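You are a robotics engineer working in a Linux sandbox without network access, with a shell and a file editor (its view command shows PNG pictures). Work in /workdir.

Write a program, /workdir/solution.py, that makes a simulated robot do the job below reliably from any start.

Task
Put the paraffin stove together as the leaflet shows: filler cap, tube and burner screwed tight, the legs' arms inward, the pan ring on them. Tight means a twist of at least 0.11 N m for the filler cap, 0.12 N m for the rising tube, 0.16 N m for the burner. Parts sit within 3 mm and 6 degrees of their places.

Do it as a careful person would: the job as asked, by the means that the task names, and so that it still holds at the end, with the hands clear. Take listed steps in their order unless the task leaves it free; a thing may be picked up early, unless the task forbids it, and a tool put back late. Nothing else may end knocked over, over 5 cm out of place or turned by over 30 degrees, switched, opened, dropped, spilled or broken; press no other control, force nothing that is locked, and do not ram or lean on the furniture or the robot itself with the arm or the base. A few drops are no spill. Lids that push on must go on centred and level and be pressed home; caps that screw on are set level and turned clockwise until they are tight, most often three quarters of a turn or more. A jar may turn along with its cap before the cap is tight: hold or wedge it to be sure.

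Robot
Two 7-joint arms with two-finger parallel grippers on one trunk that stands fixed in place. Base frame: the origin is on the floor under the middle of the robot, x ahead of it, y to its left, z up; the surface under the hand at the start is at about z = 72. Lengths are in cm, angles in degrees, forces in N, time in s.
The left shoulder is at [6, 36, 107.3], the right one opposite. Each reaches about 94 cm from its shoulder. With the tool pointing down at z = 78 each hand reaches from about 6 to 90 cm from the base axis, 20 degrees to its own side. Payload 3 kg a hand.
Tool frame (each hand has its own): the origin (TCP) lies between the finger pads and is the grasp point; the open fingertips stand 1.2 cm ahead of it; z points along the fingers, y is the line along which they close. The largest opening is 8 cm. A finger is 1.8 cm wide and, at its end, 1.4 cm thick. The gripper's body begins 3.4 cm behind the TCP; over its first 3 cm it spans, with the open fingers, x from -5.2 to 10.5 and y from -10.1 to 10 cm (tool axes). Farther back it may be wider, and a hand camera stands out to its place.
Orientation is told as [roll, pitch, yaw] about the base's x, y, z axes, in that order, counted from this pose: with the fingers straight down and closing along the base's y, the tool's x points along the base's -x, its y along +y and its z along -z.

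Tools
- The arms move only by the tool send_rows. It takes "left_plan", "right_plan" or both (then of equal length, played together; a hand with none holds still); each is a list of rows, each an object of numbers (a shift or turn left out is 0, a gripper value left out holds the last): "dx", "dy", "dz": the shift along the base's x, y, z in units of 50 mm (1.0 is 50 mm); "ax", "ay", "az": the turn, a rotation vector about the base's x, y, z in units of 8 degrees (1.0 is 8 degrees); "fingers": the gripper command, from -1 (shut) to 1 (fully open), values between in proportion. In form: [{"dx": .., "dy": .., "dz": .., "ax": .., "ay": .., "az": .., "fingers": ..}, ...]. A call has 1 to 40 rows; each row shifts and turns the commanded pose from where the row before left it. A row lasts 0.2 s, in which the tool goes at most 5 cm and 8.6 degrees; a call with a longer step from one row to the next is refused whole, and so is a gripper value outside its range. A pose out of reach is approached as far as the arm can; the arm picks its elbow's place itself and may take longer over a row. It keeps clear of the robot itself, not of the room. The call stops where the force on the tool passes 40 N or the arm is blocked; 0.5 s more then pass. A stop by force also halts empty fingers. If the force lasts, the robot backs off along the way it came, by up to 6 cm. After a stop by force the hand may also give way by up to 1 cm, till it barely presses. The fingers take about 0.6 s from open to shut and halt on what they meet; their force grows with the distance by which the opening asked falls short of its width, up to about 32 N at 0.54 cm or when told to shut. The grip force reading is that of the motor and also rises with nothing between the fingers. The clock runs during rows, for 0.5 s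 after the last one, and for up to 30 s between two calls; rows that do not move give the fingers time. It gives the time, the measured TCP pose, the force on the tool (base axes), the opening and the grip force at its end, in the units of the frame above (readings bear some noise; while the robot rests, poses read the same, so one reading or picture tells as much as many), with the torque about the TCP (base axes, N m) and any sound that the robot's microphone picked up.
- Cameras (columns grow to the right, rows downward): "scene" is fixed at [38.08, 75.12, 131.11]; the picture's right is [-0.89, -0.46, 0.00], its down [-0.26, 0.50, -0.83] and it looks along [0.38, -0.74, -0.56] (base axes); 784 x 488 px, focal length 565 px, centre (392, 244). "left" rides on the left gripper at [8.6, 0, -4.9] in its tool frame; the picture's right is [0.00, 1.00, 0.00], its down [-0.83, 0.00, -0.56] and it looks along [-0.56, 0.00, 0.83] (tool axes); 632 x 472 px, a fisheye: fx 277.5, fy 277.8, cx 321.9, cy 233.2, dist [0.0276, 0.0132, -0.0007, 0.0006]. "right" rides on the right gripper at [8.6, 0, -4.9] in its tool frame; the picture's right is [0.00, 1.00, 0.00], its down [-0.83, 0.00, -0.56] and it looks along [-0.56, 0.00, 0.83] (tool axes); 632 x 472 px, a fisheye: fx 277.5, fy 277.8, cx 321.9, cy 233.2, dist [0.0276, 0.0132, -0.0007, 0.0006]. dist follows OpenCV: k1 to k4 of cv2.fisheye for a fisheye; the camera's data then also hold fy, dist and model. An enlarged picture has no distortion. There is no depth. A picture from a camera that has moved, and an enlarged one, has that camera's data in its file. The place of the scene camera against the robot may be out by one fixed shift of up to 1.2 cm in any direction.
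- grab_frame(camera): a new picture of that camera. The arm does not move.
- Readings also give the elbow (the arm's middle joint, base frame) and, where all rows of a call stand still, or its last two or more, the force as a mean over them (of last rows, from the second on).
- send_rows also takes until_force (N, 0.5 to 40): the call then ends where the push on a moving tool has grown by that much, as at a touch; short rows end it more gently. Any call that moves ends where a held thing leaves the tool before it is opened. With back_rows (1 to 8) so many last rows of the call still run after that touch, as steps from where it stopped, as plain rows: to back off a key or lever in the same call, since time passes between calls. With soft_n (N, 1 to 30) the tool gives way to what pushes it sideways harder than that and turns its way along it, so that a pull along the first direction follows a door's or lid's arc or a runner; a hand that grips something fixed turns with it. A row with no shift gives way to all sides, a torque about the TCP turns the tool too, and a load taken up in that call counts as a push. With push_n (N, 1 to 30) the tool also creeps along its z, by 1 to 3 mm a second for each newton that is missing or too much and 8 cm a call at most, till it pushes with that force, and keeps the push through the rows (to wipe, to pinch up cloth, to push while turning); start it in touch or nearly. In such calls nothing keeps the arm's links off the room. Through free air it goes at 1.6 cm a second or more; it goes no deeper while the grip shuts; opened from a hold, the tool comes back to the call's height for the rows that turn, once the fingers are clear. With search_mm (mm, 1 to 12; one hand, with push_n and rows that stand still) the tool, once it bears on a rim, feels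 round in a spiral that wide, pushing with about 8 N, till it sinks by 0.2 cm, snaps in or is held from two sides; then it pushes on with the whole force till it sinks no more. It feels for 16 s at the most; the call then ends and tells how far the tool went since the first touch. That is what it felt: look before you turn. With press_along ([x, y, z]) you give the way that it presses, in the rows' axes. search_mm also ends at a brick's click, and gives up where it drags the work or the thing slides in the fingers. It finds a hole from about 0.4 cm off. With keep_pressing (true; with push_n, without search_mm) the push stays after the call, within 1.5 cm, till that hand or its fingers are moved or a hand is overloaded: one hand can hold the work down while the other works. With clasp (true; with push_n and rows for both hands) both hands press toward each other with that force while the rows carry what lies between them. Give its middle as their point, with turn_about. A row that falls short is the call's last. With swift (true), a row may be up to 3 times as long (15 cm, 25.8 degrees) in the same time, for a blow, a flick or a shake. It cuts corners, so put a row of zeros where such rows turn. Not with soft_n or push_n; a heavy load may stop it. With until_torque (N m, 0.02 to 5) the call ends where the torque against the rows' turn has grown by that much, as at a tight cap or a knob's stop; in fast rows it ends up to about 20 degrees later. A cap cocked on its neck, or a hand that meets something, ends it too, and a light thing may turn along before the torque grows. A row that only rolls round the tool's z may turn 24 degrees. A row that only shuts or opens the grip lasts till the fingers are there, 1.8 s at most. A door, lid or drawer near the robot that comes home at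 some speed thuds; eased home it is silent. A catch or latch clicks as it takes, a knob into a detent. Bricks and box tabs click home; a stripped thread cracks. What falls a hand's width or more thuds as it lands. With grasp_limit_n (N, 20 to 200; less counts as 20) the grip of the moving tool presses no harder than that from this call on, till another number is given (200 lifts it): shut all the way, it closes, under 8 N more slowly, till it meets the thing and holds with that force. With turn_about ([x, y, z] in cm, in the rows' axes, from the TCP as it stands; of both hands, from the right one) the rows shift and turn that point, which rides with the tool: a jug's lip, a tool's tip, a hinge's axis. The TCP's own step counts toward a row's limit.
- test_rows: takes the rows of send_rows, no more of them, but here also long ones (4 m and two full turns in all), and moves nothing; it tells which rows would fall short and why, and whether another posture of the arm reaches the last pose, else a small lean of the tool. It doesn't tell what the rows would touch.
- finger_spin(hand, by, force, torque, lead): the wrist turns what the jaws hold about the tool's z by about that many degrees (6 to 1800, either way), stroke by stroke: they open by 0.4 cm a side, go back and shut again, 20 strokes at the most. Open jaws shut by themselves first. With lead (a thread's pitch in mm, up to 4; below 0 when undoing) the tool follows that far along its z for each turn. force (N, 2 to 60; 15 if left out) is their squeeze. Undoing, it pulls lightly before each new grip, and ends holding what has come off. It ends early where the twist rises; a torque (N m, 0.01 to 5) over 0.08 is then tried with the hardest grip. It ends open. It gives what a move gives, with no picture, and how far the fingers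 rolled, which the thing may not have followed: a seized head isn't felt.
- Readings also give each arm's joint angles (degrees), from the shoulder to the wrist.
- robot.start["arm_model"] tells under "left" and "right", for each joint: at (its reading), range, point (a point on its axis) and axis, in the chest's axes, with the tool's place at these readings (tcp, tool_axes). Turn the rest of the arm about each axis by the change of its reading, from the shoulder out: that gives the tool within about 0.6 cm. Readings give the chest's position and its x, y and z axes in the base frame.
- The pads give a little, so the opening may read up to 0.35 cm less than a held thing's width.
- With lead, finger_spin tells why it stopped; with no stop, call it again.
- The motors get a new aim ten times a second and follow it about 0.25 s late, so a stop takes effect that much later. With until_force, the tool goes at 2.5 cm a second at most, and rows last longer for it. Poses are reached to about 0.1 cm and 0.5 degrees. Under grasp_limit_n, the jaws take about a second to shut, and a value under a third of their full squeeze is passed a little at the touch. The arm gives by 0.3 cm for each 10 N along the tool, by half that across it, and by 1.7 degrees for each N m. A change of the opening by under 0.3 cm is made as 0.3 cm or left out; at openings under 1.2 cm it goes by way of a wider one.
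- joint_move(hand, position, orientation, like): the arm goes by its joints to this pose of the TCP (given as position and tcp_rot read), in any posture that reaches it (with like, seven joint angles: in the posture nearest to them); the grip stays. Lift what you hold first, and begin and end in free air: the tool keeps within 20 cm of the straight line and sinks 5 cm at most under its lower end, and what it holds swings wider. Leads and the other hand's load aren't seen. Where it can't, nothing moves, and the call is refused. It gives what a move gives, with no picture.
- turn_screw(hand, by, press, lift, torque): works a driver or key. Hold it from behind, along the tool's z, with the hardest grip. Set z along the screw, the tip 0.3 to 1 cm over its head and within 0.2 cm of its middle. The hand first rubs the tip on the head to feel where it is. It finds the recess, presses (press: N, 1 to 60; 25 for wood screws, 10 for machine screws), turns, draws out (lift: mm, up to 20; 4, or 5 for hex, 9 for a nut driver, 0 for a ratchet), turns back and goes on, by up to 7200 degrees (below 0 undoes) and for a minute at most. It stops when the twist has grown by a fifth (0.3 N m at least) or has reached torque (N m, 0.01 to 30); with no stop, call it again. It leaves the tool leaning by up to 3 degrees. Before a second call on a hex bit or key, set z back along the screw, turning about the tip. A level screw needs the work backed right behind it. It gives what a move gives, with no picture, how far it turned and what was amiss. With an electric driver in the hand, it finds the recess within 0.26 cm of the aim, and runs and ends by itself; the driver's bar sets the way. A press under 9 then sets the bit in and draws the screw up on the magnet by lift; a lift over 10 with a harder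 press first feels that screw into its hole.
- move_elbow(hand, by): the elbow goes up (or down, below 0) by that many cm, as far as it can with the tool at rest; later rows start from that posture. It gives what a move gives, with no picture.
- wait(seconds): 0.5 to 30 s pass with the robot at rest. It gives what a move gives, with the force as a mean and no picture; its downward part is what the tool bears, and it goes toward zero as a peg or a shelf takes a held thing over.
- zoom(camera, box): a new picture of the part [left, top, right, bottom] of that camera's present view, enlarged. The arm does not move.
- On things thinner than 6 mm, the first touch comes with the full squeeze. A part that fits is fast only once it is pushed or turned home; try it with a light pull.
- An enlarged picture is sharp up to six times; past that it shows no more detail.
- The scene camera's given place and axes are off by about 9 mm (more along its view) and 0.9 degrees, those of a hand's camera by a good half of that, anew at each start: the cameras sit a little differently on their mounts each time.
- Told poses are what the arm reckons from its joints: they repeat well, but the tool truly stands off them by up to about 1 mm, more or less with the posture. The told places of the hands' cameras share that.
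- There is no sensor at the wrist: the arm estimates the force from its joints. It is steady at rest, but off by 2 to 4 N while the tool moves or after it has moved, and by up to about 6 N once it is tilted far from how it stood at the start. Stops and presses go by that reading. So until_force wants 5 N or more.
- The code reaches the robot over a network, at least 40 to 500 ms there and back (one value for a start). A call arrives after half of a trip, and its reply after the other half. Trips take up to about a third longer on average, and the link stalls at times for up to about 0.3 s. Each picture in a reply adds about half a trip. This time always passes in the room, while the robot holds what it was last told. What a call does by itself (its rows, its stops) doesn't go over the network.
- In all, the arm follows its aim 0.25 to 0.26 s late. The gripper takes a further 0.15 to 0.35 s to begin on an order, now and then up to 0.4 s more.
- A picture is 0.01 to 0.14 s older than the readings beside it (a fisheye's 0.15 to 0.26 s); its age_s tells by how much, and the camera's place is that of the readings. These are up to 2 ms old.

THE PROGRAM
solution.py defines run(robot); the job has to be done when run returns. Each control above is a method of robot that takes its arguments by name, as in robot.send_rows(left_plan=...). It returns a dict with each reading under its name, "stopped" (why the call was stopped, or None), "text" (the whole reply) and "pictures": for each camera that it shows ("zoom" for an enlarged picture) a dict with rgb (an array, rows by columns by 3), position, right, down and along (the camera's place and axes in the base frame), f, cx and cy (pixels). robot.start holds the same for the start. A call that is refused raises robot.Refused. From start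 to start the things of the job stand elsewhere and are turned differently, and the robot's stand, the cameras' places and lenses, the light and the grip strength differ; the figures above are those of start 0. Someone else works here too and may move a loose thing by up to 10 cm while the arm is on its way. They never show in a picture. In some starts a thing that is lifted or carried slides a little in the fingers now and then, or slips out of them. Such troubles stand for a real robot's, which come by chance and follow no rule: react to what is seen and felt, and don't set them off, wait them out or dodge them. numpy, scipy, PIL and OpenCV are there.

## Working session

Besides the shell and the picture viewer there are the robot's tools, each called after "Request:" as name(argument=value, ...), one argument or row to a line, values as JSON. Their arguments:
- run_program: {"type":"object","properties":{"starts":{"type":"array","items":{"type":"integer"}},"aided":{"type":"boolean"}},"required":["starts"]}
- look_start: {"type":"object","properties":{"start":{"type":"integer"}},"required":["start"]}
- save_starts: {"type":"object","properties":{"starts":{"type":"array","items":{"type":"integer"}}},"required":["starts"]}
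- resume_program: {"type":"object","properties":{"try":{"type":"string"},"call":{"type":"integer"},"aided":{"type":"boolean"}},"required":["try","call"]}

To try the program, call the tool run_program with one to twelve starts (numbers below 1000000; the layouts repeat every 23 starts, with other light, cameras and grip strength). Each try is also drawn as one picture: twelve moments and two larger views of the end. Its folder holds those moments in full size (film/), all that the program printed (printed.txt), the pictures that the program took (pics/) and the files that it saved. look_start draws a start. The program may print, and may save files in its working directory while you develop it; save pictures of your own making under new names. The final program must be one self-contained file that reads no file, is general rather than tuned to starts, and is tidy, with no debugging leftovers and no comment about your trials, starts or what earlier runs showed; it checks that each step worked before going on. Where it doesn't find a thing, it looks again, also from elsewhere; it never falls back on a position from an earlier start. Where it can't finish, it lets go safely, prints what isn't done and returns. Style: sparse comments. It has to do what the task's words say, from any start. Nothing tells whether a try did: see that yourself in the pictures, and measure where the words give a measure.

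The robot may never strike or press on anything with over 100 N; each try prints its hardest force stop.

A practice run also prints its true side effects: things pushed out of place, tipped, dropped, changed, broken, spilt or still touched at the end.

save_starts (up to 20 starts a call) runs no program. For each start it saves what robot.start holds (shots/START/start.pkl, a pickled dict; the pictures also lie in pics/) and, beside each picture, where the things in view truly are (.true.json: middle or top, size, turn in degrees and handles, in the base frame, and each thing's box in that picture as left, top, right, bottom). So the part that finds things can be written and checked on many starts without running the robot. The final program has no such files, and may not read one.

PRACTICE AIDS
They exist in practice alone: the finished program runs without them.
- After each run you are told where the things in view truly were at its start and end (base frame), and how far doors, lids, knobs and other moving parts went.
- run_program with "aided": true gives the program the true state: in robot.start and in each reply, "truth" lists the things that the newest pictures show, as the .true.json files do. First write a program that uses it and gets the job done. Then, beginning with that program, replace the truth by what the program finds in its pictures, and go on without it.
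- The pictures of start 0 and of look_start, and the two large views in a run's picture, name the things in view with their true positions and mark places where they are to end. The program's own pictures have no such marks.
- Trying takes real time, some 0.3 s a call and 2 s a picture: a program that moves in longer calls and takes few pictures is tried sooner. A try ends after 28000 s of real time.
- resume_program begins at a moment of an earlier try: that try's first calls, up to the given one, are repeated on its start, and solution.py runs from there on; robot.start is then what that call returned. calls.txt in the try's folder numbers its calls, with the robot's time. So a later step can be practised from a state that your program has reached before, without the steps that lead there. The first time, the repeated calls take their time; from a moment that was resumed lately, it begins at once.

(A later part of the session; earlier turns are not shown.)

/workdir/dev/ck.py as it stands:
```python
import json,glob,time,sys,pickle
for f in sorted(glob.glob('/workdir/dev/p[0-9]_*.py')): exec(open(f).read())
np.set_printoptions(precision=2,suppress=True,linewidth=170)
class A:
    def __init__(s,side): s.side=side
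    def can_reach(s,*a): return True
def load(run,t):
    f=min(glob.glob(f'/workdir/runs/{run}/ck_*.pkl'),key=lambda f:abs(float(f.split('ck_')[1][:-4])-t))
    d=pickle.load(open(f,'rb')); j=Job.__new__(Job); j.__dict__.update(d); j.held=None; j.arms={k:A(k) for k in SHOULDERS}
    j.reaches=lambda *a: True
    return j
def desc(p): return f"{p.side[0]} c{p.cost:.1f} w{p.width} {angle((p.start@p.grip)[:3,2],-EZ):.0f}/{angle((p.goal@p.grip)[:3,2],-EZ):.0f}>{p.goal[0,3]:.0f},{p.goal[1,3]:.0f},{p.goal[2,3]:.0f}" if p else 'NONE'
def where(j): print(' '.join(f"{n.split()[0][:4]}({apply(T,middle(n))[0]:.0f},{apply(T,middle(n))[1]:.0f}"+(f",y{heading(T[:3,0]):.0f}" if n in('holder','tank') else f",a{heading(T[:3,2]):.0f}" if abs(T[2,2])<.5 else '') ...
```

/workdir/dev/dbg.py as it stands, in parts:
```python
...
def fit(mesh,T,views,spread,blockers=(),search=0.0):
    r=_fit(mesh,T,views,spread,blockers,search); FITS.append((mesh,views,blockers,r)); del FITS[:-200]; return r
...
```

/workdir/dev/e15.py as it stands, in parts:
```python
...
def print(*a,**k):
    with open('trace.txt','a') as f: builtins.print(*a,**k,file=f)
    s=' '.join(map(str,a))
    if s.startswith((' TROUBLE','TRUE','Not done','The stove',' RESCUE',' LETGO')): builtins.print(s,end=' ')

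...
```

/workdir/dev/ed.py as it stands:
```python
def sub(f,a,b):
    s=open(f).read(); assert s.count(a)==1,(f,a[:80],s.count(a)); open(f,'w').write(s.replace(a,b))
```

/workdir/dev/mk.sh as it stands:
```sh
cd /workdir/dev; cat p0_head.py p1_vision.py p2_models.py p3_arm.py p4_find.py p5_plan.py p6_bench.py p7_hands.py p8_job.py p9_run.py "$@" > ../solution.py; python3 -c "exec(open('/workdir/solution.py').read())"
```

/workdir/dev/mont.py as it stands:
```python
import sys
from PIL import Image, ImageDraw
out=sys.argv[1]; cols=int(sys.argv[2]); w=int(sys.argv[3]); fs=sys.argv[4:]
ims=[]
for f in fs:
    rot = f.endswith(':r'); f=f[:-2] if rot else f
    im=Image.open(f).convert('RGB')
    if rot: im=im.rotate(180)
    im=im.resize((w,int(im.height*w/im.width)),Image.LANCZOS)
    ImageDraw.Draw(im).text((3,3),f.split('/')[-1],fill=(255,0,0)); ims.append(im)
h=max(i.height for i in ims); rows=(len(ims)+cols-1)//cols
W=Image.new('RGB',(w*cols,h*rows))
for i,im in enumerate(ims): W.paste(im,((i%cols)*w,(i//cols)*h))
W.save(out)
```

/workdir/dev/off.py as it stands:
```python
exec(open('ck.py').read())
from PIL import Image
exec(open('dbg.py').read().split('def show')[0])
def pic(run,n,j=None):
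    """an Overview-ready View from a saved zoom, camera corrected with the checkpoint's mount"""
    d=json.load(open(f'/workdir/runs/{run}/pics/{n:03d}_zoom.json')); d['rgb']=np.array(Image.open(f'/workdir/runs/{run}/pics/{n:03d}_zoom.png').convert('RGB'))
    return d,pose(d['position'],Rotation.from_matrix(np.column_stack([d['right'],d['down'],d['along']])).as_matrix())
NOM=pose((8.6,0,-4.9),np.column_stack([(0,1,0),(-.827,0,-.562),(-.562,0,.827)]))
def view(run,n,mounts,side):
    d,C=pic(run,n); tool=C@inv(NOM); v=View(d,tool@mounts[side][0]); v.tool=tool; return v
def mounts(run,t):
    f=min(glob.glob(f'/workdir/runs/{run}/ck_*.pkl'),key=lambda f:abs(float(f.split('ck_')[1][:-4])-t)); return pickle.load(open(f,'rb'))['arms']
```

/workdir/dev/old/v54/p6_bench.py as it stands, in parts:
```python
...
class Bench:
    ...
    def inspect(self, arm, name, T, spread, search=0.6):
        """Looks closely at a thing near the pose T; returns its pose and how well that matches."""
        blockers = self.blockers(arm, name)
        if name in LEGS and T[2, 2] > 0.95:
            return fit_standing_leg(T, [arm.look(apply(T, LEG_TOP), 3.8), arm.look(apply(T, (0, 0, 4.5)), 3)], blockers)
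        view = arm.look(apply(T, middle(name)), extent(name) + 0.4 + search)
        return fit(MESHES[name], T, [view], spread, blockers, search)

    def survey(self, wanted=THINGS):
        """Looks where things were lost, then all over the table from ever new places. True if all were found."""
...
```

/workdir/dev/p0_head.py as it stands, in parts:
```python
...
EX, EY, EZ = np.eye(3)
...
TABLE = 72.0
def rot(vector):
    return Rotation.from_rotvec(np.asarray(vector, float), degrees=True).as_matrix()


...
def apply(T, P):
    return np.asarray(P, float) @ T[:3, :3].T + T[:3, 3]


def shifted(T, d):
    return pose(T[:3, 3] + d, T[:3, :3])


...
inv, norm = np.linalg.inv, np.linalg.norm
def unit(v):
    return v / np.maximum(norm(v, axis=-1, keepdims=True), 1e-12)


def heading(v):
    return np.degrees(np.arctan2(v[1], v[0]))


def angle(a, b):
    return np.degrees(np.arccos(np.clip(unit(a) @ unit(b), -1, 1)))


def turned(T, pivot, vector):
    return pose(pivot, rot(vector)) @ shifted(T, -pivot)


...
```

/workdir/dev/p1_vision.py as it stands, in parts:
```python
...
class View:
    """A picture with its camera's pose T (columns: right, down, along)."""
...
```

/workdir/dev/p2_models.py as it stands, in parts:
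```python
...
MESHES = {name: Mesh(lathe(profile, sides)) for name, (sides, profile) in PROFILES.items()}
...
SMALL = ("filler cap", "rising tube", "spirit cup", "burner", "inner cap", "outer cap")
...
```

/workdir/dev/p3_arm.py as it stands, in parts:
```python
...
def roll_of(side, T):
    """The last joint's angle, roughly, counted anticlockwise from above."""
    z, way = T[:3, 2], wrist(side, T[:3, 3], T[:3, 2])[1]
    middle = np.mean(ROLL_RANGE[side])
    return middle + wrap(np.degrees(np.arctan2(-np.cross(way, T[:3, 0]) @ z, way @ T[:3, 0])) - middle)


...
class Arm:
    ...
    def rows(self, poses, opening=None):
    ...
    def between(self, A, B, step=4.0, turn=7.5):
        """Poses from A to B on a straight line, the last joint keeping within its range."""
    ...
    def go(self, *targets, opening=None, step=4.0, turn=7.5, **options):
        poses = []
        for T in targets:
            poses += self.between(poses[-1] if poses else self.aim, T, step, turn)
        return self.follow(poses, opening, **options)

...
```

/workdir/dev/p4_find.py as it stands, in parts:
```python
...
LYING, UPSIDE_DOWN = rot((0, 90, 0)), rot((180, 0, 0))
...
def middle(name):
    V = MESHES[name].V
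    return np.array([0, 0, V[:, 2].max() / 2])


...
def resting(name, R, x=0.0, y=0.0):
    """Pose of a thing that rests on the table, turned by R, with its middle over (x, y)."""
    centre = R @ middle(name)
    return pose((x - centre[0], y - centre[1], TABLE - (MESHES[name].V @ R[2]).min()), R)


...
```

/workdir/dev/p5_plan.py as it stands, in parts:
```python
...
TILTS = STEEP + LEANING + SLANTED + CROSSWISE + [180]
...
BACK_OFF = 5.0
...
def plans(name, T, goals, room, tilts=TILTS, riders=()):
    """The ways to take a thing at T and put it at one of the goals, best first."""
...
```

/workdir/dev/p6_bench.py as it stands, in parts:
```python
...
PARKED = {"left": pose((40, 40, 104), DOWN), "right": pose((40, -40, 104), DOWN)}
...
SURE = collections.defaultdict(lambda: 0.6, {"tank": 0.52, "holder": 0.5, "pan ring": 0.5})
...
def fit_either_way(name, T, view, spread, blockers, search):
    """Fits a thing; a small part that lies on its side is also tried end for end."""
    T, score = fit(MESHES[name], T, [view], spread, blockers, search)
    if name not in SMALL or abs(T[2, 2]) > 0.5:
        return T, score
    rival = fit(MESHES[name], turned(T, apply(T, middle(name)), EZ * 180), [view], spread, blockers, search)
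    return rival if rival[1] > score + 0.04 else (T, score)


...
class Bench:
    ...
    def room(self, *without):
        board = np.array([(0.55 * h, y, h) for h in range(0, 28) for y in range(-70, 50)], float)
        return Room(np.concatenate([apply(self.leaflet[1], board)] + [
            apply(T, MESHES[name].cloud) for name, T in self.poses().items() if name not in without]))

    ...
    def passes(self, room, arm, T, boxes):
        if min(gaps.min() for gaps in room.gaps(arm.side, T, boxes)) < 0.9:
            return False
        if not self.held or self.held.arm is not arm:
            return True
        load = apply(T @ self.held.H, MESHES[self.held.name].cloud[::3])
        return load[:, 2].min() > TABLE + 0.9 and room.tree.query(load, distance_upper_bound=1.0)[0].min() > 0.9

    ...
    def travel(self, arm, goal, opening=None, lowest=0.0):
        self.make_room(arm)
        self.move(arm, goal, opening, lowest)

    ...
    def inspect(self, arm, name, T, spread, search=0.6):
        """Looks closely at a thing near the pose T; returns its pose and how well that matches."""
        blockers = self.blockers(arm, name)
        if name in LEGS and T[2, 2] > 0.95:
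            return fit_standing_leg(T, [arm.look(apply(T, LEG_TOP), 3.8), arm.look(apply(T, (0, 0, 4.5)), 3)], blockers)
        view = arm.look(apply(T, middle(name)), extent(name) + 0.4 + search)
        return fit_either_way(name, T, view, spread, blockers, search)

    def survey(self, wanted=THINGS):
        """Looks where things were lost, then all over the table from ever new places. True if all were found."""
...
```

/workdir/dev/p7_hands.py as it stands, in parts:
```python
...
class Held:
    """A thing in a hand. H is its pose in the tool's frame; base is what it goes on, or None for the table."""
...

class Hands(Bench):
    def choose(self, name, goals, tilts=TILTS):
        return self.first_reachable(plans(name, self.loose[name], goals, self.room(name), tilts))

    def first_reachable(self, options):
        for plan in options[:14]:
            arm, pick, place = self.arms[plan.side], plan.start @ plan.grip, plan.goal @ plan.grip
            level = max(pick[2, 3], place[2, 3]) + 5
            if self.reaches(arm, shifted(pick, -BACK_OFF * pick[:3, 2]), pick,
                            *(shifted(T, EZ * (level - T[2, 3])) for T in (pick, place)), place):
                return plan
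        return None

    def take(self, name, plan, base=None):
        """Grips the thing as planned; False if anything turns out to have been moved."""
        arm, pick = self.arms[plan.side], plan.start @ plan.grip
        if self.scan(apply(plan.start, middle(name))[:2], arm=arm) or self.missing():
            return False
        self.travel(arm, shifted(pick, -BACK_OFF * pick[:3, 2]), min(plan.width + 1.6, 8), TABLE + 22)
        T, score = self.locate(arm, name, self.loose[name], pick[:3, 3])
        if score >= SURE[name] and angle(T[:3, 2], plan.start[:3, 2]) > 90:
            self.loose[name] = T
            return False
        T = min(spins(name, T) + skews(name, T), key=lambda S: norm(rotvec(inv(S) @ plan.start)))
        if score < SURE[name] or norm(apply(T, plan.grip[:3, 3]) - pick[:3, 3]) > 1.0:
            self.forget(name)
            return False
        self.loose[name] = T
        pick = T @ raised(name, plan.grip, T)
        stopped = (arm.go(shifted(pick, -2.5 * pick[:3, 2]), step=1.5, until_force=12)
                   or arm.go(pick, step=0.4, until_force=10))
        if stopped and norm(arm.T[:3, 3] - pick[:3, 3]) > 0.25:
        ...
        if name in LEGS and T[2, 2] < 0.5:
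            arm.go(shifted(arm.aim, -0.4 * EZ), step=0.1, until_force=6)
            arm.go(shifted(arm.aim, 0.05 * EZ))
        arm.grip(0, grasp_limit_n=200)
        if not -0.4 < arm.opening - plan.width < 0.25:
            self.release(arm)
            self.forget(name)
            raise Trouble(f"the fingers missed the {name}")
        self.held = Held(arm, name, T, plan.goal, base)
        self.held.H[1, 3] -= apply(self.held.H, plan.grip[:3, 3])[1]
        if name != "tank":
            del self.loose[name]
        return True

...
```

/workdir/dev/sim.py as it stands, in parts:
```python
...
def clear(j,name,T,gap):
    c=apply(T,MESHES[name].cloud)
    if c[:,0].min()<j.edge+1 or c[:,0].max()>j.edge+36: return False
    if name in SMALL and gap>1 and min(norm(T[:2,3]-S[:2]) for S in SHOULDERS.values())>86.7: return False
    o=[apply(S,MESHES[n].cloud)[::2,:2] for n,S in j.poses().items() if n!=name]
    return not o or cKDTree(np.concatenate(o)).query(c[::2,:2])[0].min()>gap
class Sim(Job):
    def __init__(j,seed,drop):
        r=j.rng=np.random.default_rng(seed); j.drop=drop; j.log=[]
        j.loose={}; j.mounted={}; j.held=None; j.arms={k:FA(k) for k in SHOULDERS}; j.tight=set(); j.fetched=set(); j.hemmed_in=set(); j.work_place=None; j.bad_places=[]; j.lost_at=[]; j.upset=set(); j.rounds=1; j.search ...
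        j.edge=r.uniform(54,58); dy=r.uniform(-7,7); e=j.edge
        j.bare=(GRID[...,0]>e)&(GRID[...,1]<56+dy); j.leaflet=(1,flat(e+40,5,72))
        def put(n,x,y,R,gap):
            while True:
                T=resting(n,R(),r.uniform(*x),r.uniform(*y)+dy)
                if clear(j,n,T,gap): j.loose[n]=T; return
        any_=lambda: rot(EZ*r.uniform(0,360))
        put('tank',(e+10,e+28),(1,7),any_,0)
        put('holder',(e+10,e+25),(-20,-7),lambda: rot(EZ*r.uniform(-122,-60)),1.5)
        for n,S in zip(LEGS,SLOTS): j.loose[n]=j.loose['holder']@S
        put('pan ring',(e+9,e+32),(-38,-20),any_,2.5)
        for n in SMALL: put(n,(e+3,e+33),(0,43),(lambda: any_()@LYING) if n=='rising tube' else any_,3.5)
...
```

View /workdir/dev/m2.png

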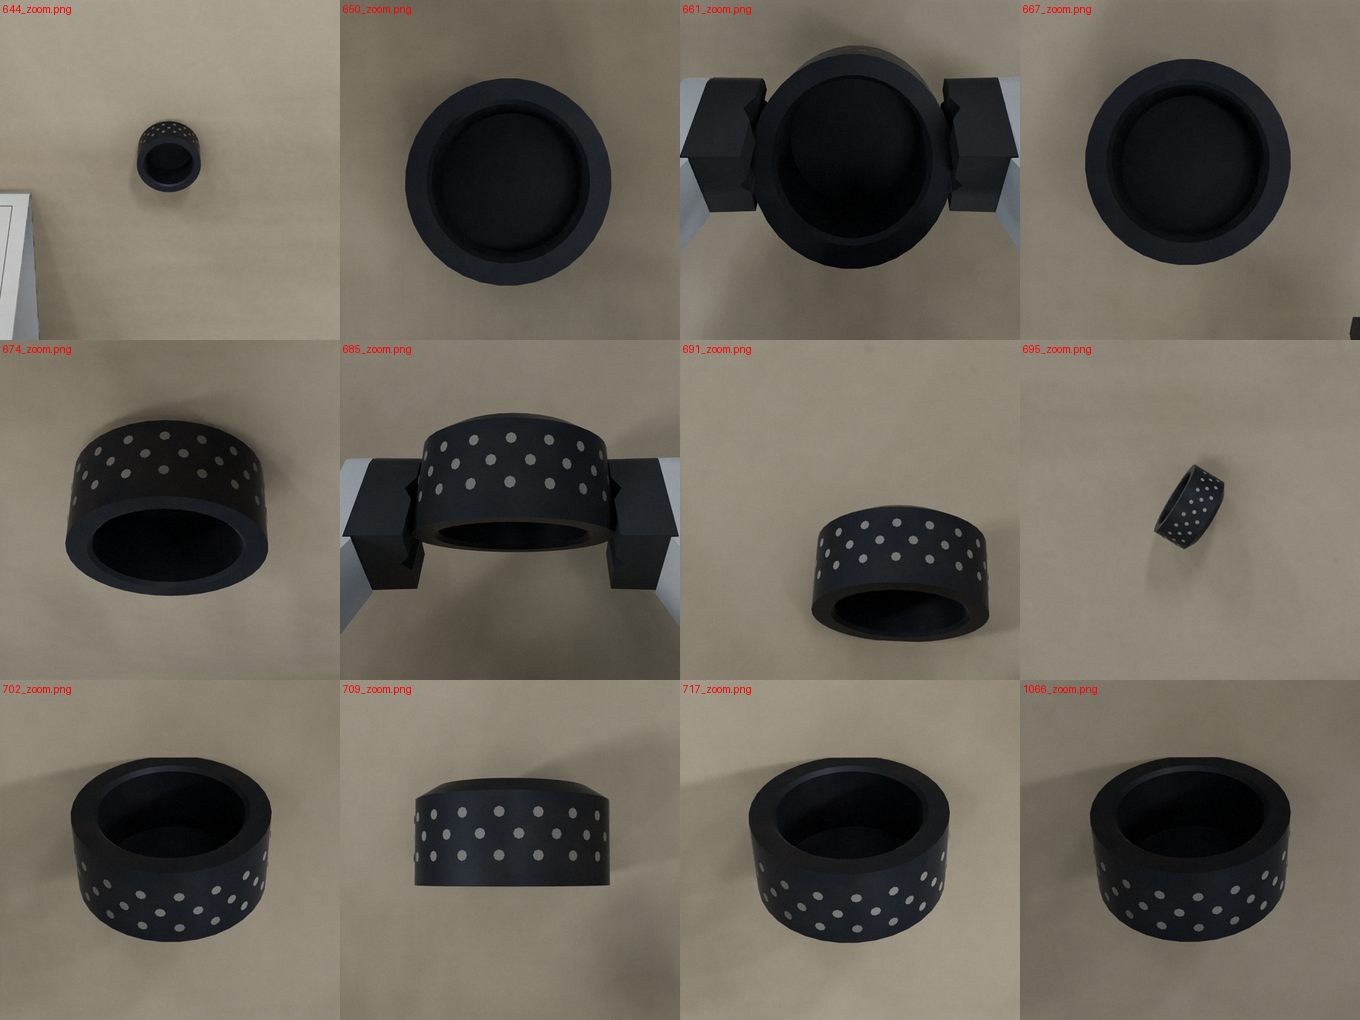

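```bash
cd /workdir/dev; cat > t36.py <<'E'
exec(open('off.py').read())
name='outer cap'
def both(run,n,T0,sp,se):
    d,C=pic(run,n); v=View(d,C); out=[]
    T0=fit(MESHES[name],T0,[v],(1,1,1,3,3,8),[],1.2)[0]
    for turn in (0,180):
        T=turned(T0,apply(T0,middle(name)),EZ*turn)
        F,s=fit(MESHES[name],T,[v],sp,[],se); out.append(f"{heading(F[:3,2]):5.0f}:{s:.2f}")
    print(run,n,'facing %.2f'%(unit(v.eye-apply(T0,middle(name)))@T0[:3,2]),out)
for n in (691,695,702,709,717,1066,1058):
    both('063_start237',n,resting(name,rot(EZ*57)@LYING,79.6,35.2),(0.4,0.4,0.06,3,3,6),0.6)
E
python3 t36.py
```

```text
063_start237 691 facing -0.38 ['   57:0.83', ' -123:0.63']
063_start237 695 facing -0.14 ['   57:0.87', ' -122:0.79']
063_start237 702 facing -0.62 ['   57:0.76', ' -123:0.85']
063_start237 709 facing -0.06 ['   57:0.91', ' -123:0.67']
063_start237 717 facing -0.63 ['   57:0.78', ' -123:0.87']
063_start237 1066 facing -0.63 ['   57:0.75', ' -123:0.85']
063_start237 1058 facing -0.06 ['   57:0.92', ' -123:0.67']
```

```bash
cd /workdir/dev; python3 - <<'E'
exec(open('ed.py').read())
sub('p6_bench.py','''    """Fits a thing; a small part that lies on its side is also tried end for end."""
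    T, score = fit(MESHES[name], T, [view], spread, blockers, search)
    if name not in SMALL or abs(T[2, 2]) > 0.5:
        return T, score
''','''    """Fits a thing; a small part that lies side-on to the camera is also tried end for end."""
    T, score = fit(MESHES[name], T, [view], spread, blockers, search)
    if name not in SMALL or abs(T[2, 2]) > 0.5 or abs(unit(view.eye - T[:3, 3]) @ T[:3, 2]) > 0.42:
        return T, score
''')
sub('p6_bench.py','''        return fit_either_way(name, T, view, spread, blockers, search)

    def survey''','''        return fit(MESHES[name], T, [view], spread, blockers, search)

    def survey''')
sub('p7_hands.py','''        if score >= SURE[name] and angle(T[:3, 2], plan.start[:3, 2]) > 90:
            self.loose[name] = T
            return False
''','')
sub('p7_hands.py','''class Hands(Bench):
    def choose(self, name, goals, tilts=TILTS):
        return self.first_reachable(plans(name, self.loose[name], goals, self.room(name), tilts))
''','''class Hands(Bench):
    def __init__(self, robot):
        super().__init__(robot)
        self.failed_picks = []

    def choose(self, name, goals, tilts=TILTS):
        def cost(plan):
            return plan.cost + 2 * sum(norm(plan.start @ plan.grip - pick) < 0.8 for pick in self.failed_picks)

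        return self.first_reachable(sorted(plans(name, self.loose[name], goals, self.room(name), tilts), key=cost))
''')
sub('p7_hands.py','''            return False
        self.travel(arm, shifted(pick, -BACK_OFF * pick[:3, 2]), min(plan.width + 1.6, 8), TABLE + 22)
''','''            return False
        self.failed_picks.append(pick)
        self.travel(arm, shifted(pick, -BACK_OFF * pick[:3, 2]), min(plan.width + 1.6, 8), TABLE + 22)
''')
sub('p7_hands.py','''        self.held = Held(arm, name, T, plan.goal, base)
        self.held.H[1, 3]''','''        self.failed_picks.clear()
        self.held = Held(arm, name, T, plan.goal, base)
        self.held.H[1, 3]''')
sub('sim.py','j.bad_places=[]; j.lost_at','j.bad_places=[]; j.failed_picks=[]; j.lost_at')
E
cat e16.py; diff old/v55/p7_hands.py p7_hands.py; ls ../runs/063_start237/pics | sed -n '1,30p' | grep png | tr '\n' ' '
```

```text
# practice only: starts from a try that has no checkpoints
FAKE=dict(mounted=SMALL[:5],upset=['outer cap'])
def restore(b,start):
    for a in b.arms.values():
        a.grip(8); a.go(shifted(a.aim,EZ*max(0,100-a.aim[2,3]))); a.calibrate()
    b.mounted={n:pose(SEATS[n]) for n in FAKE['mounted']}; b.tight=set(SCREWED)&set(b.mounted); b.upset=set(FAKE['upset'])
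    und=b.undone; b.undone=lambda: [n for n in und() if n in SMALL]; RD['patience']=20
53a54,57
>     def __init__(self, robot):
>         super().__init__(robot)
>         self.failed_picks = []
> 
55c59,62
<         return self.first_reachable(plans(name, self.loose[name], goals, self.room(name), tilts))
---
>         def cost(plan):
>             return plan.cost + 2 * sum(norm(plan.start @ plan.grip - pick) < 0.8 for pick in self.failed_picks)
> 
>         return self.first_reachable(sorted(plans(name, self.loose[name], goals, self.room(name), tilts), key=cost))
70a78
>         self.failed_picks.append(pick)
73,75d80
<         if score >= SURE[name] and angle(T[:3, 2], plan.start[:3, 2]) > 90:
<             self.loose[name] = T
<             return False
97a103
>         self.failed_picks.clear()
000_left.png 000_right.png 000_scene.png 001_left.png 002_right.png 003_left.png 004_zoom.png 005_zoom.png 006_right.png 007_zoom.png 008_zoom.png 015_zoom.png 016_zoom.png 017_zoom.png 019_zoom.png 
```

```bash
cd /workdir/dev; sed -i 's/failed_picks/tried_picks/g' p7_hands.py sim.py; awk 'length>120' p*.py; sh mk.sh dbg.py e11.py e16.py; OMP_NUM_THREADS=1 timeout 500 python3 sim.py 0.1 "range(0,6)" | tail -4
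```

```text
failed 0 of 6 acts 14.666666666666666
```

Request:
resume_program(
  try="063_start237",
  call=634,
  aided=true,
)

```text
start 237: the program ran to its end; ended at 1176 s after 85 calls; force stops 0; side effects: none; picture: runs/064_start237/film.png
truly, at the start (base frame, cm): stove tank middle [72.4, 8.8, 76.0], turned -27.0 degrees; stove leg middle [71.4, -7.9, 80.8], turned -78.0 degrees; stove leg middle [76.8, -6.7, 80.8], turned -78.0 degrees; stove leg middle [82.2, -5.6, 80.8], turned -78.0 degrees; pan ring middle [72.1, -25.9, 72.4], turned 118.0 degrees; spirit cup middle [69.2, 30.6, 72.6], turned 67.0 degrees; inner burner cap middle [58.9, 22.1, 72.6], turned 179.0 degrees; outer burner cap middle [81.1, 43.7, 72.9], turned -12.0 degrees; filler cap middle [72.4, 40.5, 72.7], turned 168.0 degrees; rising tube middle [76.5, 27.4, 73.1], turned 82.0 degrees; burner middle [63.3, 39.7, 74.0], turned -34.0 degrees; leg holder middle [77.3, -8.1, 73.8], turned -78.0 degrees
truly, at the end (base frame, cm): stove tank middle [64.0, 3.4, 76.0], turned -91.0 degrees; stove leg middle [71.4, -7.9, 80.8], turned -78.0 degrees; stove leg middle [76.8, -6.7, 80.8], turned -78.0 degrees; stove leg middle [82.2, -5.6, 80.8], turned -78.0 degrees; pan ring middle [72.1, -25.9, 72.4], turned 118.0 degrees; spirit cup middle [63.2, 4.1, 83.0], turned 36.0 degrees; outer burner cap middle [63.2, 4.1, 86.8], turned -179.0 degrees; filler cap middle [58.9, 4.2, 79.9], turned 74.0 degrees; rising tube middle [63.2, 4.1, 81.4], turned 44.0 degrees; burner middle [63.2, 4.1, 84.7], turned -113.0 degrees; sheave middle [61.5, -56.5, 72.8], turned -90.0 degrees

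[1092] outer  l c1 0/0>79,36,74 L75 H81
[1139] outer  l c5 38/52>63,4,86 L86 S69 H90 C96The stove is assembled.
TRUE
```

```bash
cd /workdir/dev; mkdir -p old/v56; cp p*.py old/v56/; sed -i 's/^DROP=.*/DROP=dict(parts=SMALL,p=0.7,only=True)/' e14.py; cat > e18.py <<'E'

# practice only: terse trace
import builtins,re
def print(*a,**k):
    s=' '.join(map(str,a))
    if re.fullmatch(r'\.| -?\d+| a-?\d+.*|x-?\d+|r-?\d+| S\d+w?| g\?',s): return
    builtins.print(*a,**k)
E
sh mk.sh dbg.py e11.py e14.py e18.py
```

```text
(no output)
```

Request:
run_program(
  starts=[301,306,311,316,321],
  aided=true,
)

```text
start 301: the program ran to its end; ended at 967 s after 706 calls; force stops 0; side effects: none; picture: runs/065_start301/film.png
truly, at the start (base frame, cm): stove tank middle [79.4, 4.9, 76.0], turned 19.0 degrees; stove leg middle [72.1, -12.7, 80.8], turned -80.0 degrees; stove leg middle [77.5, -11.8, 80.8], turned -80.0 degrees; stove leg middle [82.9, -10.9, 80.8], turned -80.0 degrees; pan ring middle [85.1, -27.1, 72.4], turned -160.0 degrees; spirit cup middle [78.0, 21.5, 72.6], turned 101.0 degrees; inner burner cap middle [86.7, 28.3, 72.6], turned 112.0 degrees; outer burner cap middle [71.5, 23.7, 72.9], turned 178.0 degrees; filler cap middle [62.6, 15.5, 72.7], turned -170.0 degrees; rising tube middle [64.8, 27.8, 73.1], turned -117.0 degrees; burner middle [71.7, 32.2, 74.0], turned 17.0 degrees; leg holder middle [78.0, -13.2, 73.8], turned -80.0 degrees
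truly, at the end (base frame, cm): stove tank middle [75.1, 10.0, 76.0], turned -50.0 degrees; stove leg middle [72.1, -12.7, 80.8], turned -80.0 degrees; stove leg middle [77.5, -11.8, 80.8], turned -80.0 degrees; stove leg middle [82.9, -10.9, 80.8], turned -80.0 degrees; pan ring middle [85.1, -27.1, 72.4], turned -160.0 degrees; spirit cup middle [74.1, 10.1, 83.0], turned -104.0 degrees; inner burner cap middle [74.0, 10.0, 86.6], turned 127.0 degrees; outer burner cap middle [74.0, 10.0, 86.8], turned -152.0 degrees; filler cap middle [70.7, 7.3, 79.9], turned 121.0 degrees; rising tube middle [74.0, 10.0, 81.4], turned 89.0 degrees; burner middle [74.0, 10.0, 84.7], turned -63.0 degrees

[56] tank l c1 0/0>71,9,72 L79
[90] filler l c1 18/18>73,5,80 L86 F22 H89 C88
[306] rising l c4 38/52>73,10,80 L76 LETGO@65,28,81 !rising TROUBLE[312] rising tube slipped out of fingers; found(66,28,t91)e(2,0,-1)
[343] rising l c7 39/52>73,10,80 L78 H79 C82
[561] spirit l c2 10/10>74,10,82 L87 LETGO@76,16,86 !spirit TROUBLE[569] spirit cup slipped out of fingers; found(77,21,t0)e(0,0,0)
[598] spirit l c3 26/26>74,10,82 L88 H80 C88
[643] burner l c0 0/0>74,10,83 L80 LETGO@72,32,79 !burner TROUBLE[648] burner slipped out of fingers; found(72,32,t0)e(1,0,0)
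[672] burner l c0 0/0>74,10,83 L79 H79 C79
[865] inner  l c4 18/18>74,10,86 L86 LETGO@87,28,78 !inner  TROUBLE[870] inner cap slipped out of fingers; found(87,28,t0)e(1,1,1)
[895] inner  l c4 18/18>74,10,86 L84 H87 C84
[935] outer  l c3 0/0>74,10,86 L88 H68 C83The stove is assembled.
TRUE

start 306: the program ran to its end; ended at 970 s after 709 calls; force stops 0; side effects: none; picture: runs/065_start306/film.png
truly, at the start (base frame, cm): stove tank middle [72.4, 8.8, 76.0], turned -27.0 degrees; stove leg middle [71.4, -7.9, 80.8], turned -78.0 degrees; stove leg middle [76.8, -6.7, 80.8], turned -78.0 degrees; stove leg middle [82.2, -5.6, 80.8], turned -78.0 degrees; pan ring middle [72.1, -25.9, 72.4], turned 118.0 degrees; spirit cup middle [69.2, 30.6, 72.6], turned 67.0 degrees; inner burner cap middle [58.9, 22.1, 72.6], turned 179.0 degrees; outer burner cap middle [81.1, 43.7, 72.9], turned -12.0 degrees; filler cap middle [72.4, 40.5, 72.7], turned 168.0 degrees; rising tube middle [76.5, 27.4, 73.1], turned 82.0 degrees; burner middle [63.3, 39.7, 74.0], turned -34.0 degrees; sheave middle [61.5, -56.5, 72.8], turned -90.0 degrees; sheave middle [61.5, -66.5, 72.8], turned -90.0 degrees; middle plate middle [72.0, -59.3, 73.6], turned -90.0 degrees
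truly, at the end (base frame, cm): stove tank middle [75.3, 9.4, 76.0], turned -101.0 degrees; stove leg middle [71.4, -7.9, 80.8], turned -78.0 degrees; stove leg middle [76.8, -6.7, 80.8], turned -78.0 degrees; stove leg middle [82.2, -5.6, 80.8], turned -78.0 degrees; pan ring middle [72.1, -25.9, 72.4], turned 118.0 degrees; spirit cup middle [74.6, 10.2, 83.0], turned 39.0 degrees; inner burner cap middle [74.7, 10.2, 86.6], turned 165.0 degrees; outer burner cap middle [74.6, 10.2, 86.8], turned -41.0 degrees; filler cap middle [70.4, 11.0, 79.9], turned 64.0 degrees; rising tube middle [74.6, 10.2, 81.4], turned -120.0 degrees; burner middle [74.6, 10.2, 84.7], turned -84.0 degrees; sheave middle [61.5, -56.5, 72.8], turned -90.0 degrees

[56] tank l c0 0/0>71,11,72 L75
[86] filler l c0 0/0>69,7,80 L91 F23 H87 C94
[273] rising l c4 39/52>73,10,80 L82 LETGO@75,16,84 !rising TROUBLE[283] rising tube slipped out of fingers; found(88,38,t90)e(-1,1,-1)
[318] rising l c4 16/16>80,36,73 L72 H60 -rising
[360] rising l c3 38/52>73,10,80 L85 H82 C85
[615] spirit l c0 0/0>74,10,82 L83 H83 C85
[655] burner l c0 0/0>74,10,83 L85 H81 C79
[866] inner  l c2 0/0>75,10,86 L83 LETGO@59,22,82 !inner  TROUBLE[873] inner cap slipped out of fingers; found(59,22,t0)e(-1,-1,0)
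[898] inner  l c2 0/0>75,10,86 L84 H89 C87
[936] outer  l c2 0/0>75,10,86 L91 H69 C80The stove is assembled.
TRUE

start 311: the program ran to its end; ended at 1395 s after 764 calls; force stops 0; side effects: none; picture: runs/065_start311/film.png
truly, at the start (base frame, cm): stove tank middle [73.6, -6.6, 76.0], turned -158.0 degrees; stove leg middle [70.9, -23.2, 80.8], turned -75.0 degrees; stove leg middle [76.3, -21.8, 80.8], turned -75.0 degrees; stove leg middle [81.6, -20.4, 80.8], turned -75.0 degrees; pan ring middle [83.9, -43.3, 72.4], turned -98.0 degrees; spirit cup middle [77.6, 6.8, 72.6], turned 169.0 degrees; inner burner cap middle [57.7, 17.8, 72.6], turned -94.0 degrees; outer burner cap middle [77.7, 21.1, 72.9], turned 163.0 degrees; filler cap middle [59.5, 27.3, 72.7], turned 68.0 degrees; rising tube middle [83.8, 16.6, 73.1], turned 61.0 degrees; burner middle [78.2, 29.2, 74.0], turned -16.0 degrees; sheave middle [61.5, -71.5, 72.8], turned -90.0 degrees; sheave middle [61.5, -81.5, 72.8], turned -90.0 degrees
truly, at the end (base frame, cm): stove tank middle [64.2, -5.5, 76.0], turned 162.0 degrees; stove leg middle [70.9, -23.2, 80.8], turned -75.0 degrees; stove leg middle [76.3, -21.8, 80.8], turned -75.0 degrees; stove leg middle [81.6, -20.4, 80.8], turned -75.0 degrees; pan ring middle [83.9, -43.3, 72.4], turned -98.0 degrees; spirit cup middle [65.0, -4.9, 83.0], turned -133.0 degrees; inner burner cap middle [57.7, 17.8, 72.6], turned -94.0 degrees; outer burner cap middle [77.7, 21.1, 72.9], turned 163.0 degrees; filler cap middle [66.3, -0.8, 79.9], turned -2.0 degrees; rising tube middle [65.0, -4.9, 81.4], turned 93.0 degrees; burner middle [80.8, 8.1, 73.9], turned 124.0 degrees
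 -rising
[72] tank l c0 0/0>66,-5,72 L83
[109] filler l c0 0/0>64,-1,80 L93 F29 LETGO@59,27,77 !filler TROUBLE[116] filler cap slipped out of fingers; found(60,27,t0)e(0,1,0)
[145] filler l c0 0/0>64,-1,80 L93 F29 H93 C90
[368] rising l c4 21/21>72,15,73 L73 H67
[423] rising r c4 38/52>65,-5,79 L84 STOP[426] the held thing left the to left[ -3.1 -10.9   6.3] LETGO@70,15,78 !rising TROUBLE[430] rising tube slipped out of fingers; found(70,20,t90)e(0,1,0)
[474] rising l c5 42/48>65,-5,79 L80 STOP[478] the held thing left the to left[0.  0.  2.1] TROUBLE[478] held thing left tool; commanded pose; !rising TROUBLE[478] rising tube slipped out of fingers; found(70,23,t90)e(0,1,0)
[516] rising l c5 42/48>65,-5,79 L88 H83 C86
[794] spirit l c1 0/0>65,-5,82 L87 SOUND ['heard: thud'] LETGO@75,4,86 !spirit TROUBLE[802] spirit cup slipped out of fingers; found(75,4,t0)e(1,1,0)
[836] spirit l c1 0/0>65,-5,82 L87 H88 C90
[886] burner l c0 0/0>65,-5,83 L86 LETGO@66,-3,87 !burner TROUBLE[897] burner slipped out of fingers; TROUBLE[1014] burner; TROUBLE[1105] burner; TROUBLE[1196] burner; TROUBLE[1288] burner; TROUBLE[1378] burner;Not done: burner, inner cap, outer cap
TRUE

start 316: the program crashed; ended at 431 s after 247 calls; force stops 0; side effects: none; picture: runs/065_start316/film.png
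truly, at the start (base frame, cm): stove tank middle [70.3, -2.1, 76.0], turned 2.0 degrees; stove leg middle [78.7, -14.8, 80.8], turned -94.0 degrees; stove leg middle [84.2, -15.3, 80.8], turned -94.0 degrees; stove leg middle [89.6, -15.7, 80.8], turned -94.0 degrees; pan ring middle [69.0, -34.4, 72.4], turned -113.0 degrees; spirit cup middle [87.0, 41.5, 72.6], turned 72.0 degrees; inner burner cap middle [76.4, 21.6, 72.6], turned 120.0 degrees; outer burner cap middle [81.7, 14.9, 72.9], turned -125.0 degrees; filler cap middle [82.0, 22.8, 72.7], turned -171.0 degrees; rising tube middle [72.5, 14.4, 73.1], turned 135.0 degrees; burner middle [63.2, 15.1, 74.0], turned 41.0 degrees; sheave middle [61.5, -66.5, 72.8], turned -90.0 degrees; sheave middle [61.5, -76.5, 72.8], turned -90.0 degrees
truly, at the end (base frame, cm): stove tank middle [63.4, 18.9, 76.0], turned 2.0 degrees; stove leg middle [78.7, -14.8, 80.8], turned -94.0 degrees; stove leg middle [84.2, -15.3, 80.8], turned -94.0 degrees; stove leg middle [89.6, -15.7, 80.8], turned -94.0 degrees; pan ring middle [69.0, -34.4, 72.4], turned -113.0 degrees; spirit cup middle [87.0, 41.5, 72.6], turned 72.0 degrees; inner burner cap middle [76.4, 21.6, 72.6], turned 120.0 degrees; outer burner cap middle [81.7, 14.9, 72.9], turned -125.0 degrees; filler cap middle [62.4, -2.4, 73.1], turned 130.0 degrees; rising tube middle [78.3, 36.9, 73.1], turned 0.0 degrees; burner middle [59.1, -16.0, 74.0], turned 12.0 degrees; leg holder middle [84.3, -16.8, 73.8], turned -95.0 degrees

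[51] tank r c0 0/0>67,0,72 L74 -inner 
[87] filler l c1 10/10>67,-4,80 L90 F44 LETGO@71,3,82 !filler TROUBLE[96] filler cap slipped out of fingers; -inner  found(74,1,t88)e(-1,-1,0) TROUBLE[149] there is no way to fit filler cap fr;
[190] burner l c0 0/0>59,-16,72 L89 H84
[242] rising l c2 1/0>78,39,73 L84 H84
[288] tank r c0 0/0>63,18,72 L74 -outer  -filler
[332] filler l c1 2/0>67,-4,73 False found(75,2,t87)e(2,2,0)
[373] filler r c2 3/0>67,-4,73 L71 F43 TROUBLE[380] filler cap can't be made out in fing; TROUBLE[382] filler cap can't be made out in fing; !filler found(59,-7,t88)e(-1,-1,0) -filler
[411] filler r c3 36/52>63,14,80 False TROUBLE[416] right hand fell short; TROUBLE[417] right hand fell short; TROUBLE[418] right hand fell short; TROUBLE[419] right hand fell short; TROUBLE[420] right hand fell short; TROUBLE[421] right hand fell short; TROUBLE[422] right hand fell short; TROUBLE[424] right hand fell short; TROUBLE[425] right hand fell short; TROUBLE[426] right hand fell short; TROUBLE[427] right hand fell short; TROUBLE[428] right hand fell short; TROUBLE[429] right hand fell short;Not done: filler cap, rising tube, spirit cup, burner, inner cap, outer cap
Traceback (most recent call last):
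  File "solution.py", line 2113, in run
    a=b.arms['left']; b.travel(a,view_pose(b.loose['tank'][:3,3]+EZ*10,36,55,0),8,TABLE+24); v=a.look(b.loose['tank'][:3,3]+EZ*9,12); save('zfinal',v)
                      ~~~~~~~~^^^^^^^^^^^^^^^^^^^^^^^^^^^^^^^^^^^^^^^^^^^^^^^^^^^^^^^^^^^^^
  File "solution.py", line 1115, in travel
    self.make_room(arm)
    ~~~~~~~~~~~~~~^^^^^
  File "solution.py", line 1108, in make_room
    self.park(next(other for other in self.arms.values() if other is not arm))
    ~~~~~~~~~^^^^^^^^^^^^^^^^^^^^^^^^^^^^^^^^^^^^^^^^^^^^^^^^^^^^^^^^^^^^^^^^^
  File "solution.py", line 1105, in park
    self.move(arm, PARKED[arm.side], 8, TABLE + 24)
    ~~~~~~~~~^^^^^^^^^^^^^^^^^^^^^^^^^^^^^^^^^^^^^^
  File "solution.py", line 1127, in move
    raise Trouble(stopped or f"the {arm.side} hand fell short")
<run_path>.Trouble: the right hand fell short

start 321: the program ran to its end; ended at 613 s after 304 calls; force stops 0; side effects: none; picture: runs/065_start321/film.png
truly, at the start (base frame, cm): stove tank middle [65.3, -6.4, 76.0], turned 55.0 degrees; stove leg middle [72.8, -20.4, 80.8], turned -94.0 degrees; stove leg middle [78.3, -20.8, 80.8], turned -94.0 degrees; stove leg middle [83.8, -21.2, 80.8], turned -94.0 degrees; pan ring middle [86.6, -34.4, 72.4], turned 1.0 degrees; spirit cup middle [77.3, 15.8, 72.6], turned 40.0 degrees; inner burner cap middle [66.2, 22.5, 72.6], turned 147.0 degrees; outer burner cap middle [87.1, 19.0, 72.9], turned -85.0 degrees; filler cap middle [62.0, 12.9, 72.7], turned -35.0 degrees; rising tube middle [84.7, -2.3, 73.1], turned -177.0 degrees; burner middle [69.8, 15.4, 74.0], turned 90.0 degrees; leg holder middle [78.5, -22.2, 73.8], turned -94.0 degrees
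truly, at the end (base frame, cm): stove tank middle [64.7, 5.0, 76.0], turned 55.0 degrees; stove leg middle [72.8, -20.4, 80.8], turned -94.0 degrees; stove leg middle [78.3, -20.8, 80.8], turned -94.0 degrees; stove leg middle [83.8, -21.2, 80.8], turned -94.0 degrees; pan ring middle [86.6, -34.4, 72.4], turned 1.0 degrees; spirit cup middle [77.3, 15.8, 72.6], turned 40.0 degrees; inner burner cap middle [66.2, 22.5, 72.6], turned 147.0 degrees; outer burner cap middle [87.1, 19.0, 72.9], turned -85.0 degrees; filler cap middle [66.0, 8.0, 79.1], turned -28.0 degrees; rising tube middle [84.7, -2.3, 73.1], turned -177.0 degrees; burner middle [69.8, 15.4, 74.0], turned 90.0 degrees

[78] tank l c0 0/0>65,4,72 L79
[129] filler r c4 31/31>69,2,80 L83 F30 LETGO@66,6,82 !filler TROUBLE[138] filler cap slipped out of fingers; TROUBLE[245] filler cap; TROUBLE[335] filler cap; TROUBLE[422] filler cap; TROUBLE[510] filler cap; TROUBLE[598] filler cap;Not done: filler cap, rising tube, spirit cup, burner, inner cap, outer cap
TRUE
```

```bash
cd /workdir/runs; python3 - <<'E'
import json,glob,os
for run,k in (('065_start311',75),('065_start321',0),('065_start316',14)):
    fs=sorted(glob.glob(run+'/pics/*_zoom.json'),key=lambda f:int(os.path.basename(f).split('_')[0]))
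    print(run,len(fs),' '.join(os.path.basename(f)[:-10]+('w' if json.load(open(f))['f']<420 else '') for f in (fs[-k-40:-k+10] if k>20 else fs[-k:] if k else fs[25:60])))
E
awk '$2>=395' 065_start316/calls.txt | tr '\n' ';' | cut -c1-900; ls 065_start316/ck_* | sed 's/.*ck_//;s/.pkl//' | sort -n | tr '\n' ' '
```

```text
065_start311 239 600 602w 603 604 609w 610 614w 616w 617 618 621w 622 623 626w 629w 630 633w 635w 636 637 641w 642 643 646w 647 648 652w 653 655w 656 657 661w 662 666w 668w 669 670 674w 675 676 679w 682w 683 686w 688w 689 690 693w 694 695
065_start321 132 094w 095 098w 099 101w 102 106w 108w 109 113w 114 117w 121w 122 126w 127 129w 130 134w 135 138w 139 144w 146w 147 152w 157w 159w 160 163w 164 168w 171w 172 176w
065_start316 74 220w 224 227w 228 229 235w 238 250 253 263w 264 265 268w 271
222 396.4 s send_rows;223 398.2 s send_rows;224 398.3 s zoom;225 398.7 s zoom;226 399.2 s zoom;227 399.8 s test_rows;228 400.8 s send_rows;229 400.9 s zoom;230 403.9 s send_rows;231 410.6 s send_rows;232 410.7 s zoom;233 414.1 s send_rows;234 415.6 s send_rows;235 416.7 s send_rows;236 417.9 s send_rows;237 419.0 s send_rows;238 420.2 s send_rows;239 421.3 s send_rows;240 422.5 s send_rows;241 423.6 s send_rows;242 424.8 s send_rows;243 425.9 s send_rows;244 427.1 s send_rows;245 428.3 s send_rows;246 429.4 s send_rows;247 430.6 s send_rows;
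0.0 28.1 60.6 86.7 95.6 148.7 190.4 205.0 242.0 257.0 303.3 332.3 341.0 373.2 379.6 382.1 393.6 398.2 410.6 415.6 416.7 417.9 419.0 420.2 421.3 422.5 423.6 424.8 425.9 427.1 
```

```bash
cd /workdir/runs; python3 ../dev/mont.py /workdir/dev/m2.png 3 450 065_start311/zfinal.png 065_start321/zfinal.png $(ls 065_start316/film/*.png | tail -3 | head -1); ls 065_start316/film
```

```text
00_0s.png
01_25s.png
02_45s.png
03_73s.png
04_98s.png
05_125s.png
06_149s.png
07_187s.png
08_239s.png
09_298s.png
10_351s.png
11_431s.png
```

View /workdir/dev/m2.png

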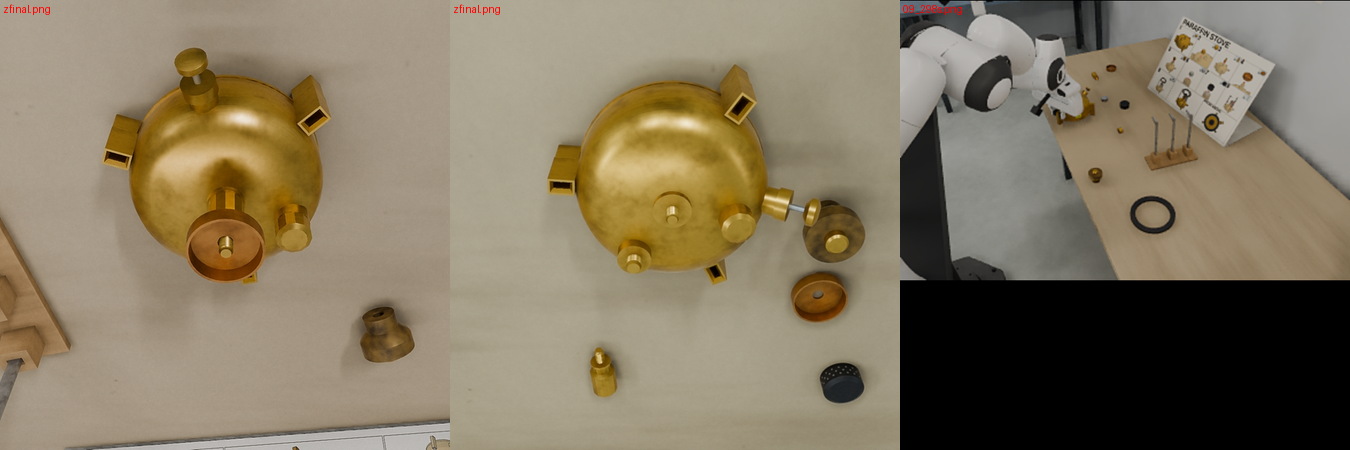

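```bash
cd /workdir/dev; cat > e19.py <<'E'

def run(robot):
    s=robot.start; print(s['text'][:200]); print({k:s[k] for k in ('right_position','right_tcp_rot','right_joint angles','right_elbow','right_force')})
    rd=dict(s); a=Arm(robot,'right',rd); print('roll',roll_of('right',a.T))
    print(robot.test_rows(right_plan=a.rows(a.between(a.T,shifted(a.T,EZ*12))))['text'][:500])
    print(a.go(shifted(a.T,EZ*12),step=2.5),rd['right_position'],rd['right_tcp_rot'],rd['right_joint angles'])
    print(robot.test_rows(right_plan=a.rows(a.between(a.T,PARKED['right'])))['text'][:500])
E
sh mk.sh e19.py; python3 - <<'E'
import pickle
s=pickle.load(open('/workdir/shots/0/start.pkl','rb'))
print([j['range'] for j in s['arm_model']['right']['joints']] if 'joints' in s['arm_model']['right'] else str(s['arm_model']['right'])[:700])
E
```

```text
{'at': [9.79, 12.42, 5.3, 102.4, -1.24, 65.25, 15.46], 'range': [[-164.0, 164.0], [-99.0, 99.0], [-164.0, 164.0], [6.0, 174.0], [-164.0, 164.0], [-33.0, 179.0], [-209.0, 119.0]], 'point': [[6.0, -36.0, 0.0], [6.0, -36.0, 0.0], [12.7, -34.84, 30.86], [20.47, -32.73, 29.09], [57.45, -22.67, 20.5], [57.45, -22.67, 20.5], [65.93, -20.32, 9.8]], 'axis': [[0.0, 0.0, 1.0], [-0.17, 0.9854, 0.0], [0.212, 0.0366, 0.9766], [-0.2582, 0.9659, 0.0199], [0.8751, 0.2425, -0.4189], [-0.267, 0.9637, 0.0002], [-0.0002, 0.0001, -1.0]], 'slides': [False, False, False, False, False, False, False], 'tcp': [65.93, -20.31, -0.2], 'tool_axes': [[-1.0, -0.0004, 0.0002], [-0.0004, 1.0, 0.0001], [-0.0002, 0.0001, -1.0]]
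```

Request:
resume_program(
  try="065_start316",
  call=234,
)

```text
start 316: the program ran to its end; ended at 417 s after 4 calls; force stops 0; side effects: none; picture: runs/066_start316/film.png
truly, at the start (base frame, cm): stove tank middle [70.3, -2.1, 76.0], turned 2.0 degrees; stove leg middle [78.7, -14.8, 80.8], turned -94.0 degrees; stove leg middle [84.2, -15.3, 80.8], turned -94.0 degrees; stove leg middle [89.6, -15.7, 80.8], turned -94.0 degrees; pan ring middle [69.0, -34.4, 72.4], turned -113.0 degrees; spirit cup middle [87.0, 41.5, 72.6], turned 72.0 degrees; inner burner cap middle [76.4, 21.6, 72.6], turned 120.0 degrees; outer burner cap middle [81.7, 14.9, 72.9], turned -125.0 degrees; filler cap middle [82.0, 22.8, 72.7], turned -171.0 degrees; rising tube middle [72.5, 14.4, 73.1], turned 135.0 degrees; burner middle [63.2, 15.1, 74.0], turned 41.0 degrees; sheave middle [61.5, -66.5, 72.8], turned -90.0 degrees; sheave middle [61.5, -76.5, 72.8], turned -90.0 degrees
truly, at the end (base frame, cm): stove tank middle [63.4, 18.9, 76.0], turned 2.0 degrees; stove leg middle [78.7, -14.8, 80.8], turned -94.0 degrees; stove leg middle [84.2, -15.3, 80.8], turned -94.0 degrees; stove leg middle [89.6, -15.7, 80.8], turned -94.0 degrees; pan ring middle [69.0, -34.4, 72.4], turned -113.0 degrees; spirit cup middle [87.0, 41.5, 72.6], turned 72.0 degrees; inner burner cap middle [76.4, 21.6, 72.6], turned 120.0 degrees; outer burner cap middle [81.7, 14.9, 72.9], turned -125.0 degrees; filler cap middle [62.4, -2.4, 73.1], turned 130.0 degrees; rising tube middle [78.3, 36.9, 73.1], turned 0.0 degrees; burner middle [59.1, -16.0, 74.0], turned 12.0 degrees; leg holder middle [84.3, -16.8, 73.8], turned -95.0 degrees
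time_s: 415.6
left_position: [40.1, 40.03, 104.05]
left_tcp_rot: [0.2, 0.5, -0.4]
left_force: [-0.7, -1.4, 1.1]
left_ft_torque: [0.05, 0.03, 0.13]
left_opening: 7.99
left_grasp_force: 0.1
left_joint a
{'right_position': [62.69, -5.7, 105.39], 'right_tcp_rot': [-1.2, 31.9, 20.1], 'right_joint angles': [26.7, 70.4, 5.1, 5.3, -1.3, 136.1, 8.6], 'right_elbow': [34.7, -20.7, 110.1], 'right_force': [-1.4, 0.8, -0.2]}
roll -8.574638635133596
right hand would fall short: row 2, 3 (row 2: the arm is stretched; short by 4.0 cm and 0.0 degrees; no clear posture reaches the last pose from here; it does with the tool turned by [24.0, -14.0, -11.0] degrees about the base axes)
None [62.61, -5.72, 109.26] [-1.2, 32.0, 20.2] [25.8, 59.1, 5.3, 20.7, -0.9, 132.1, 9.0]
every row is in reach
```

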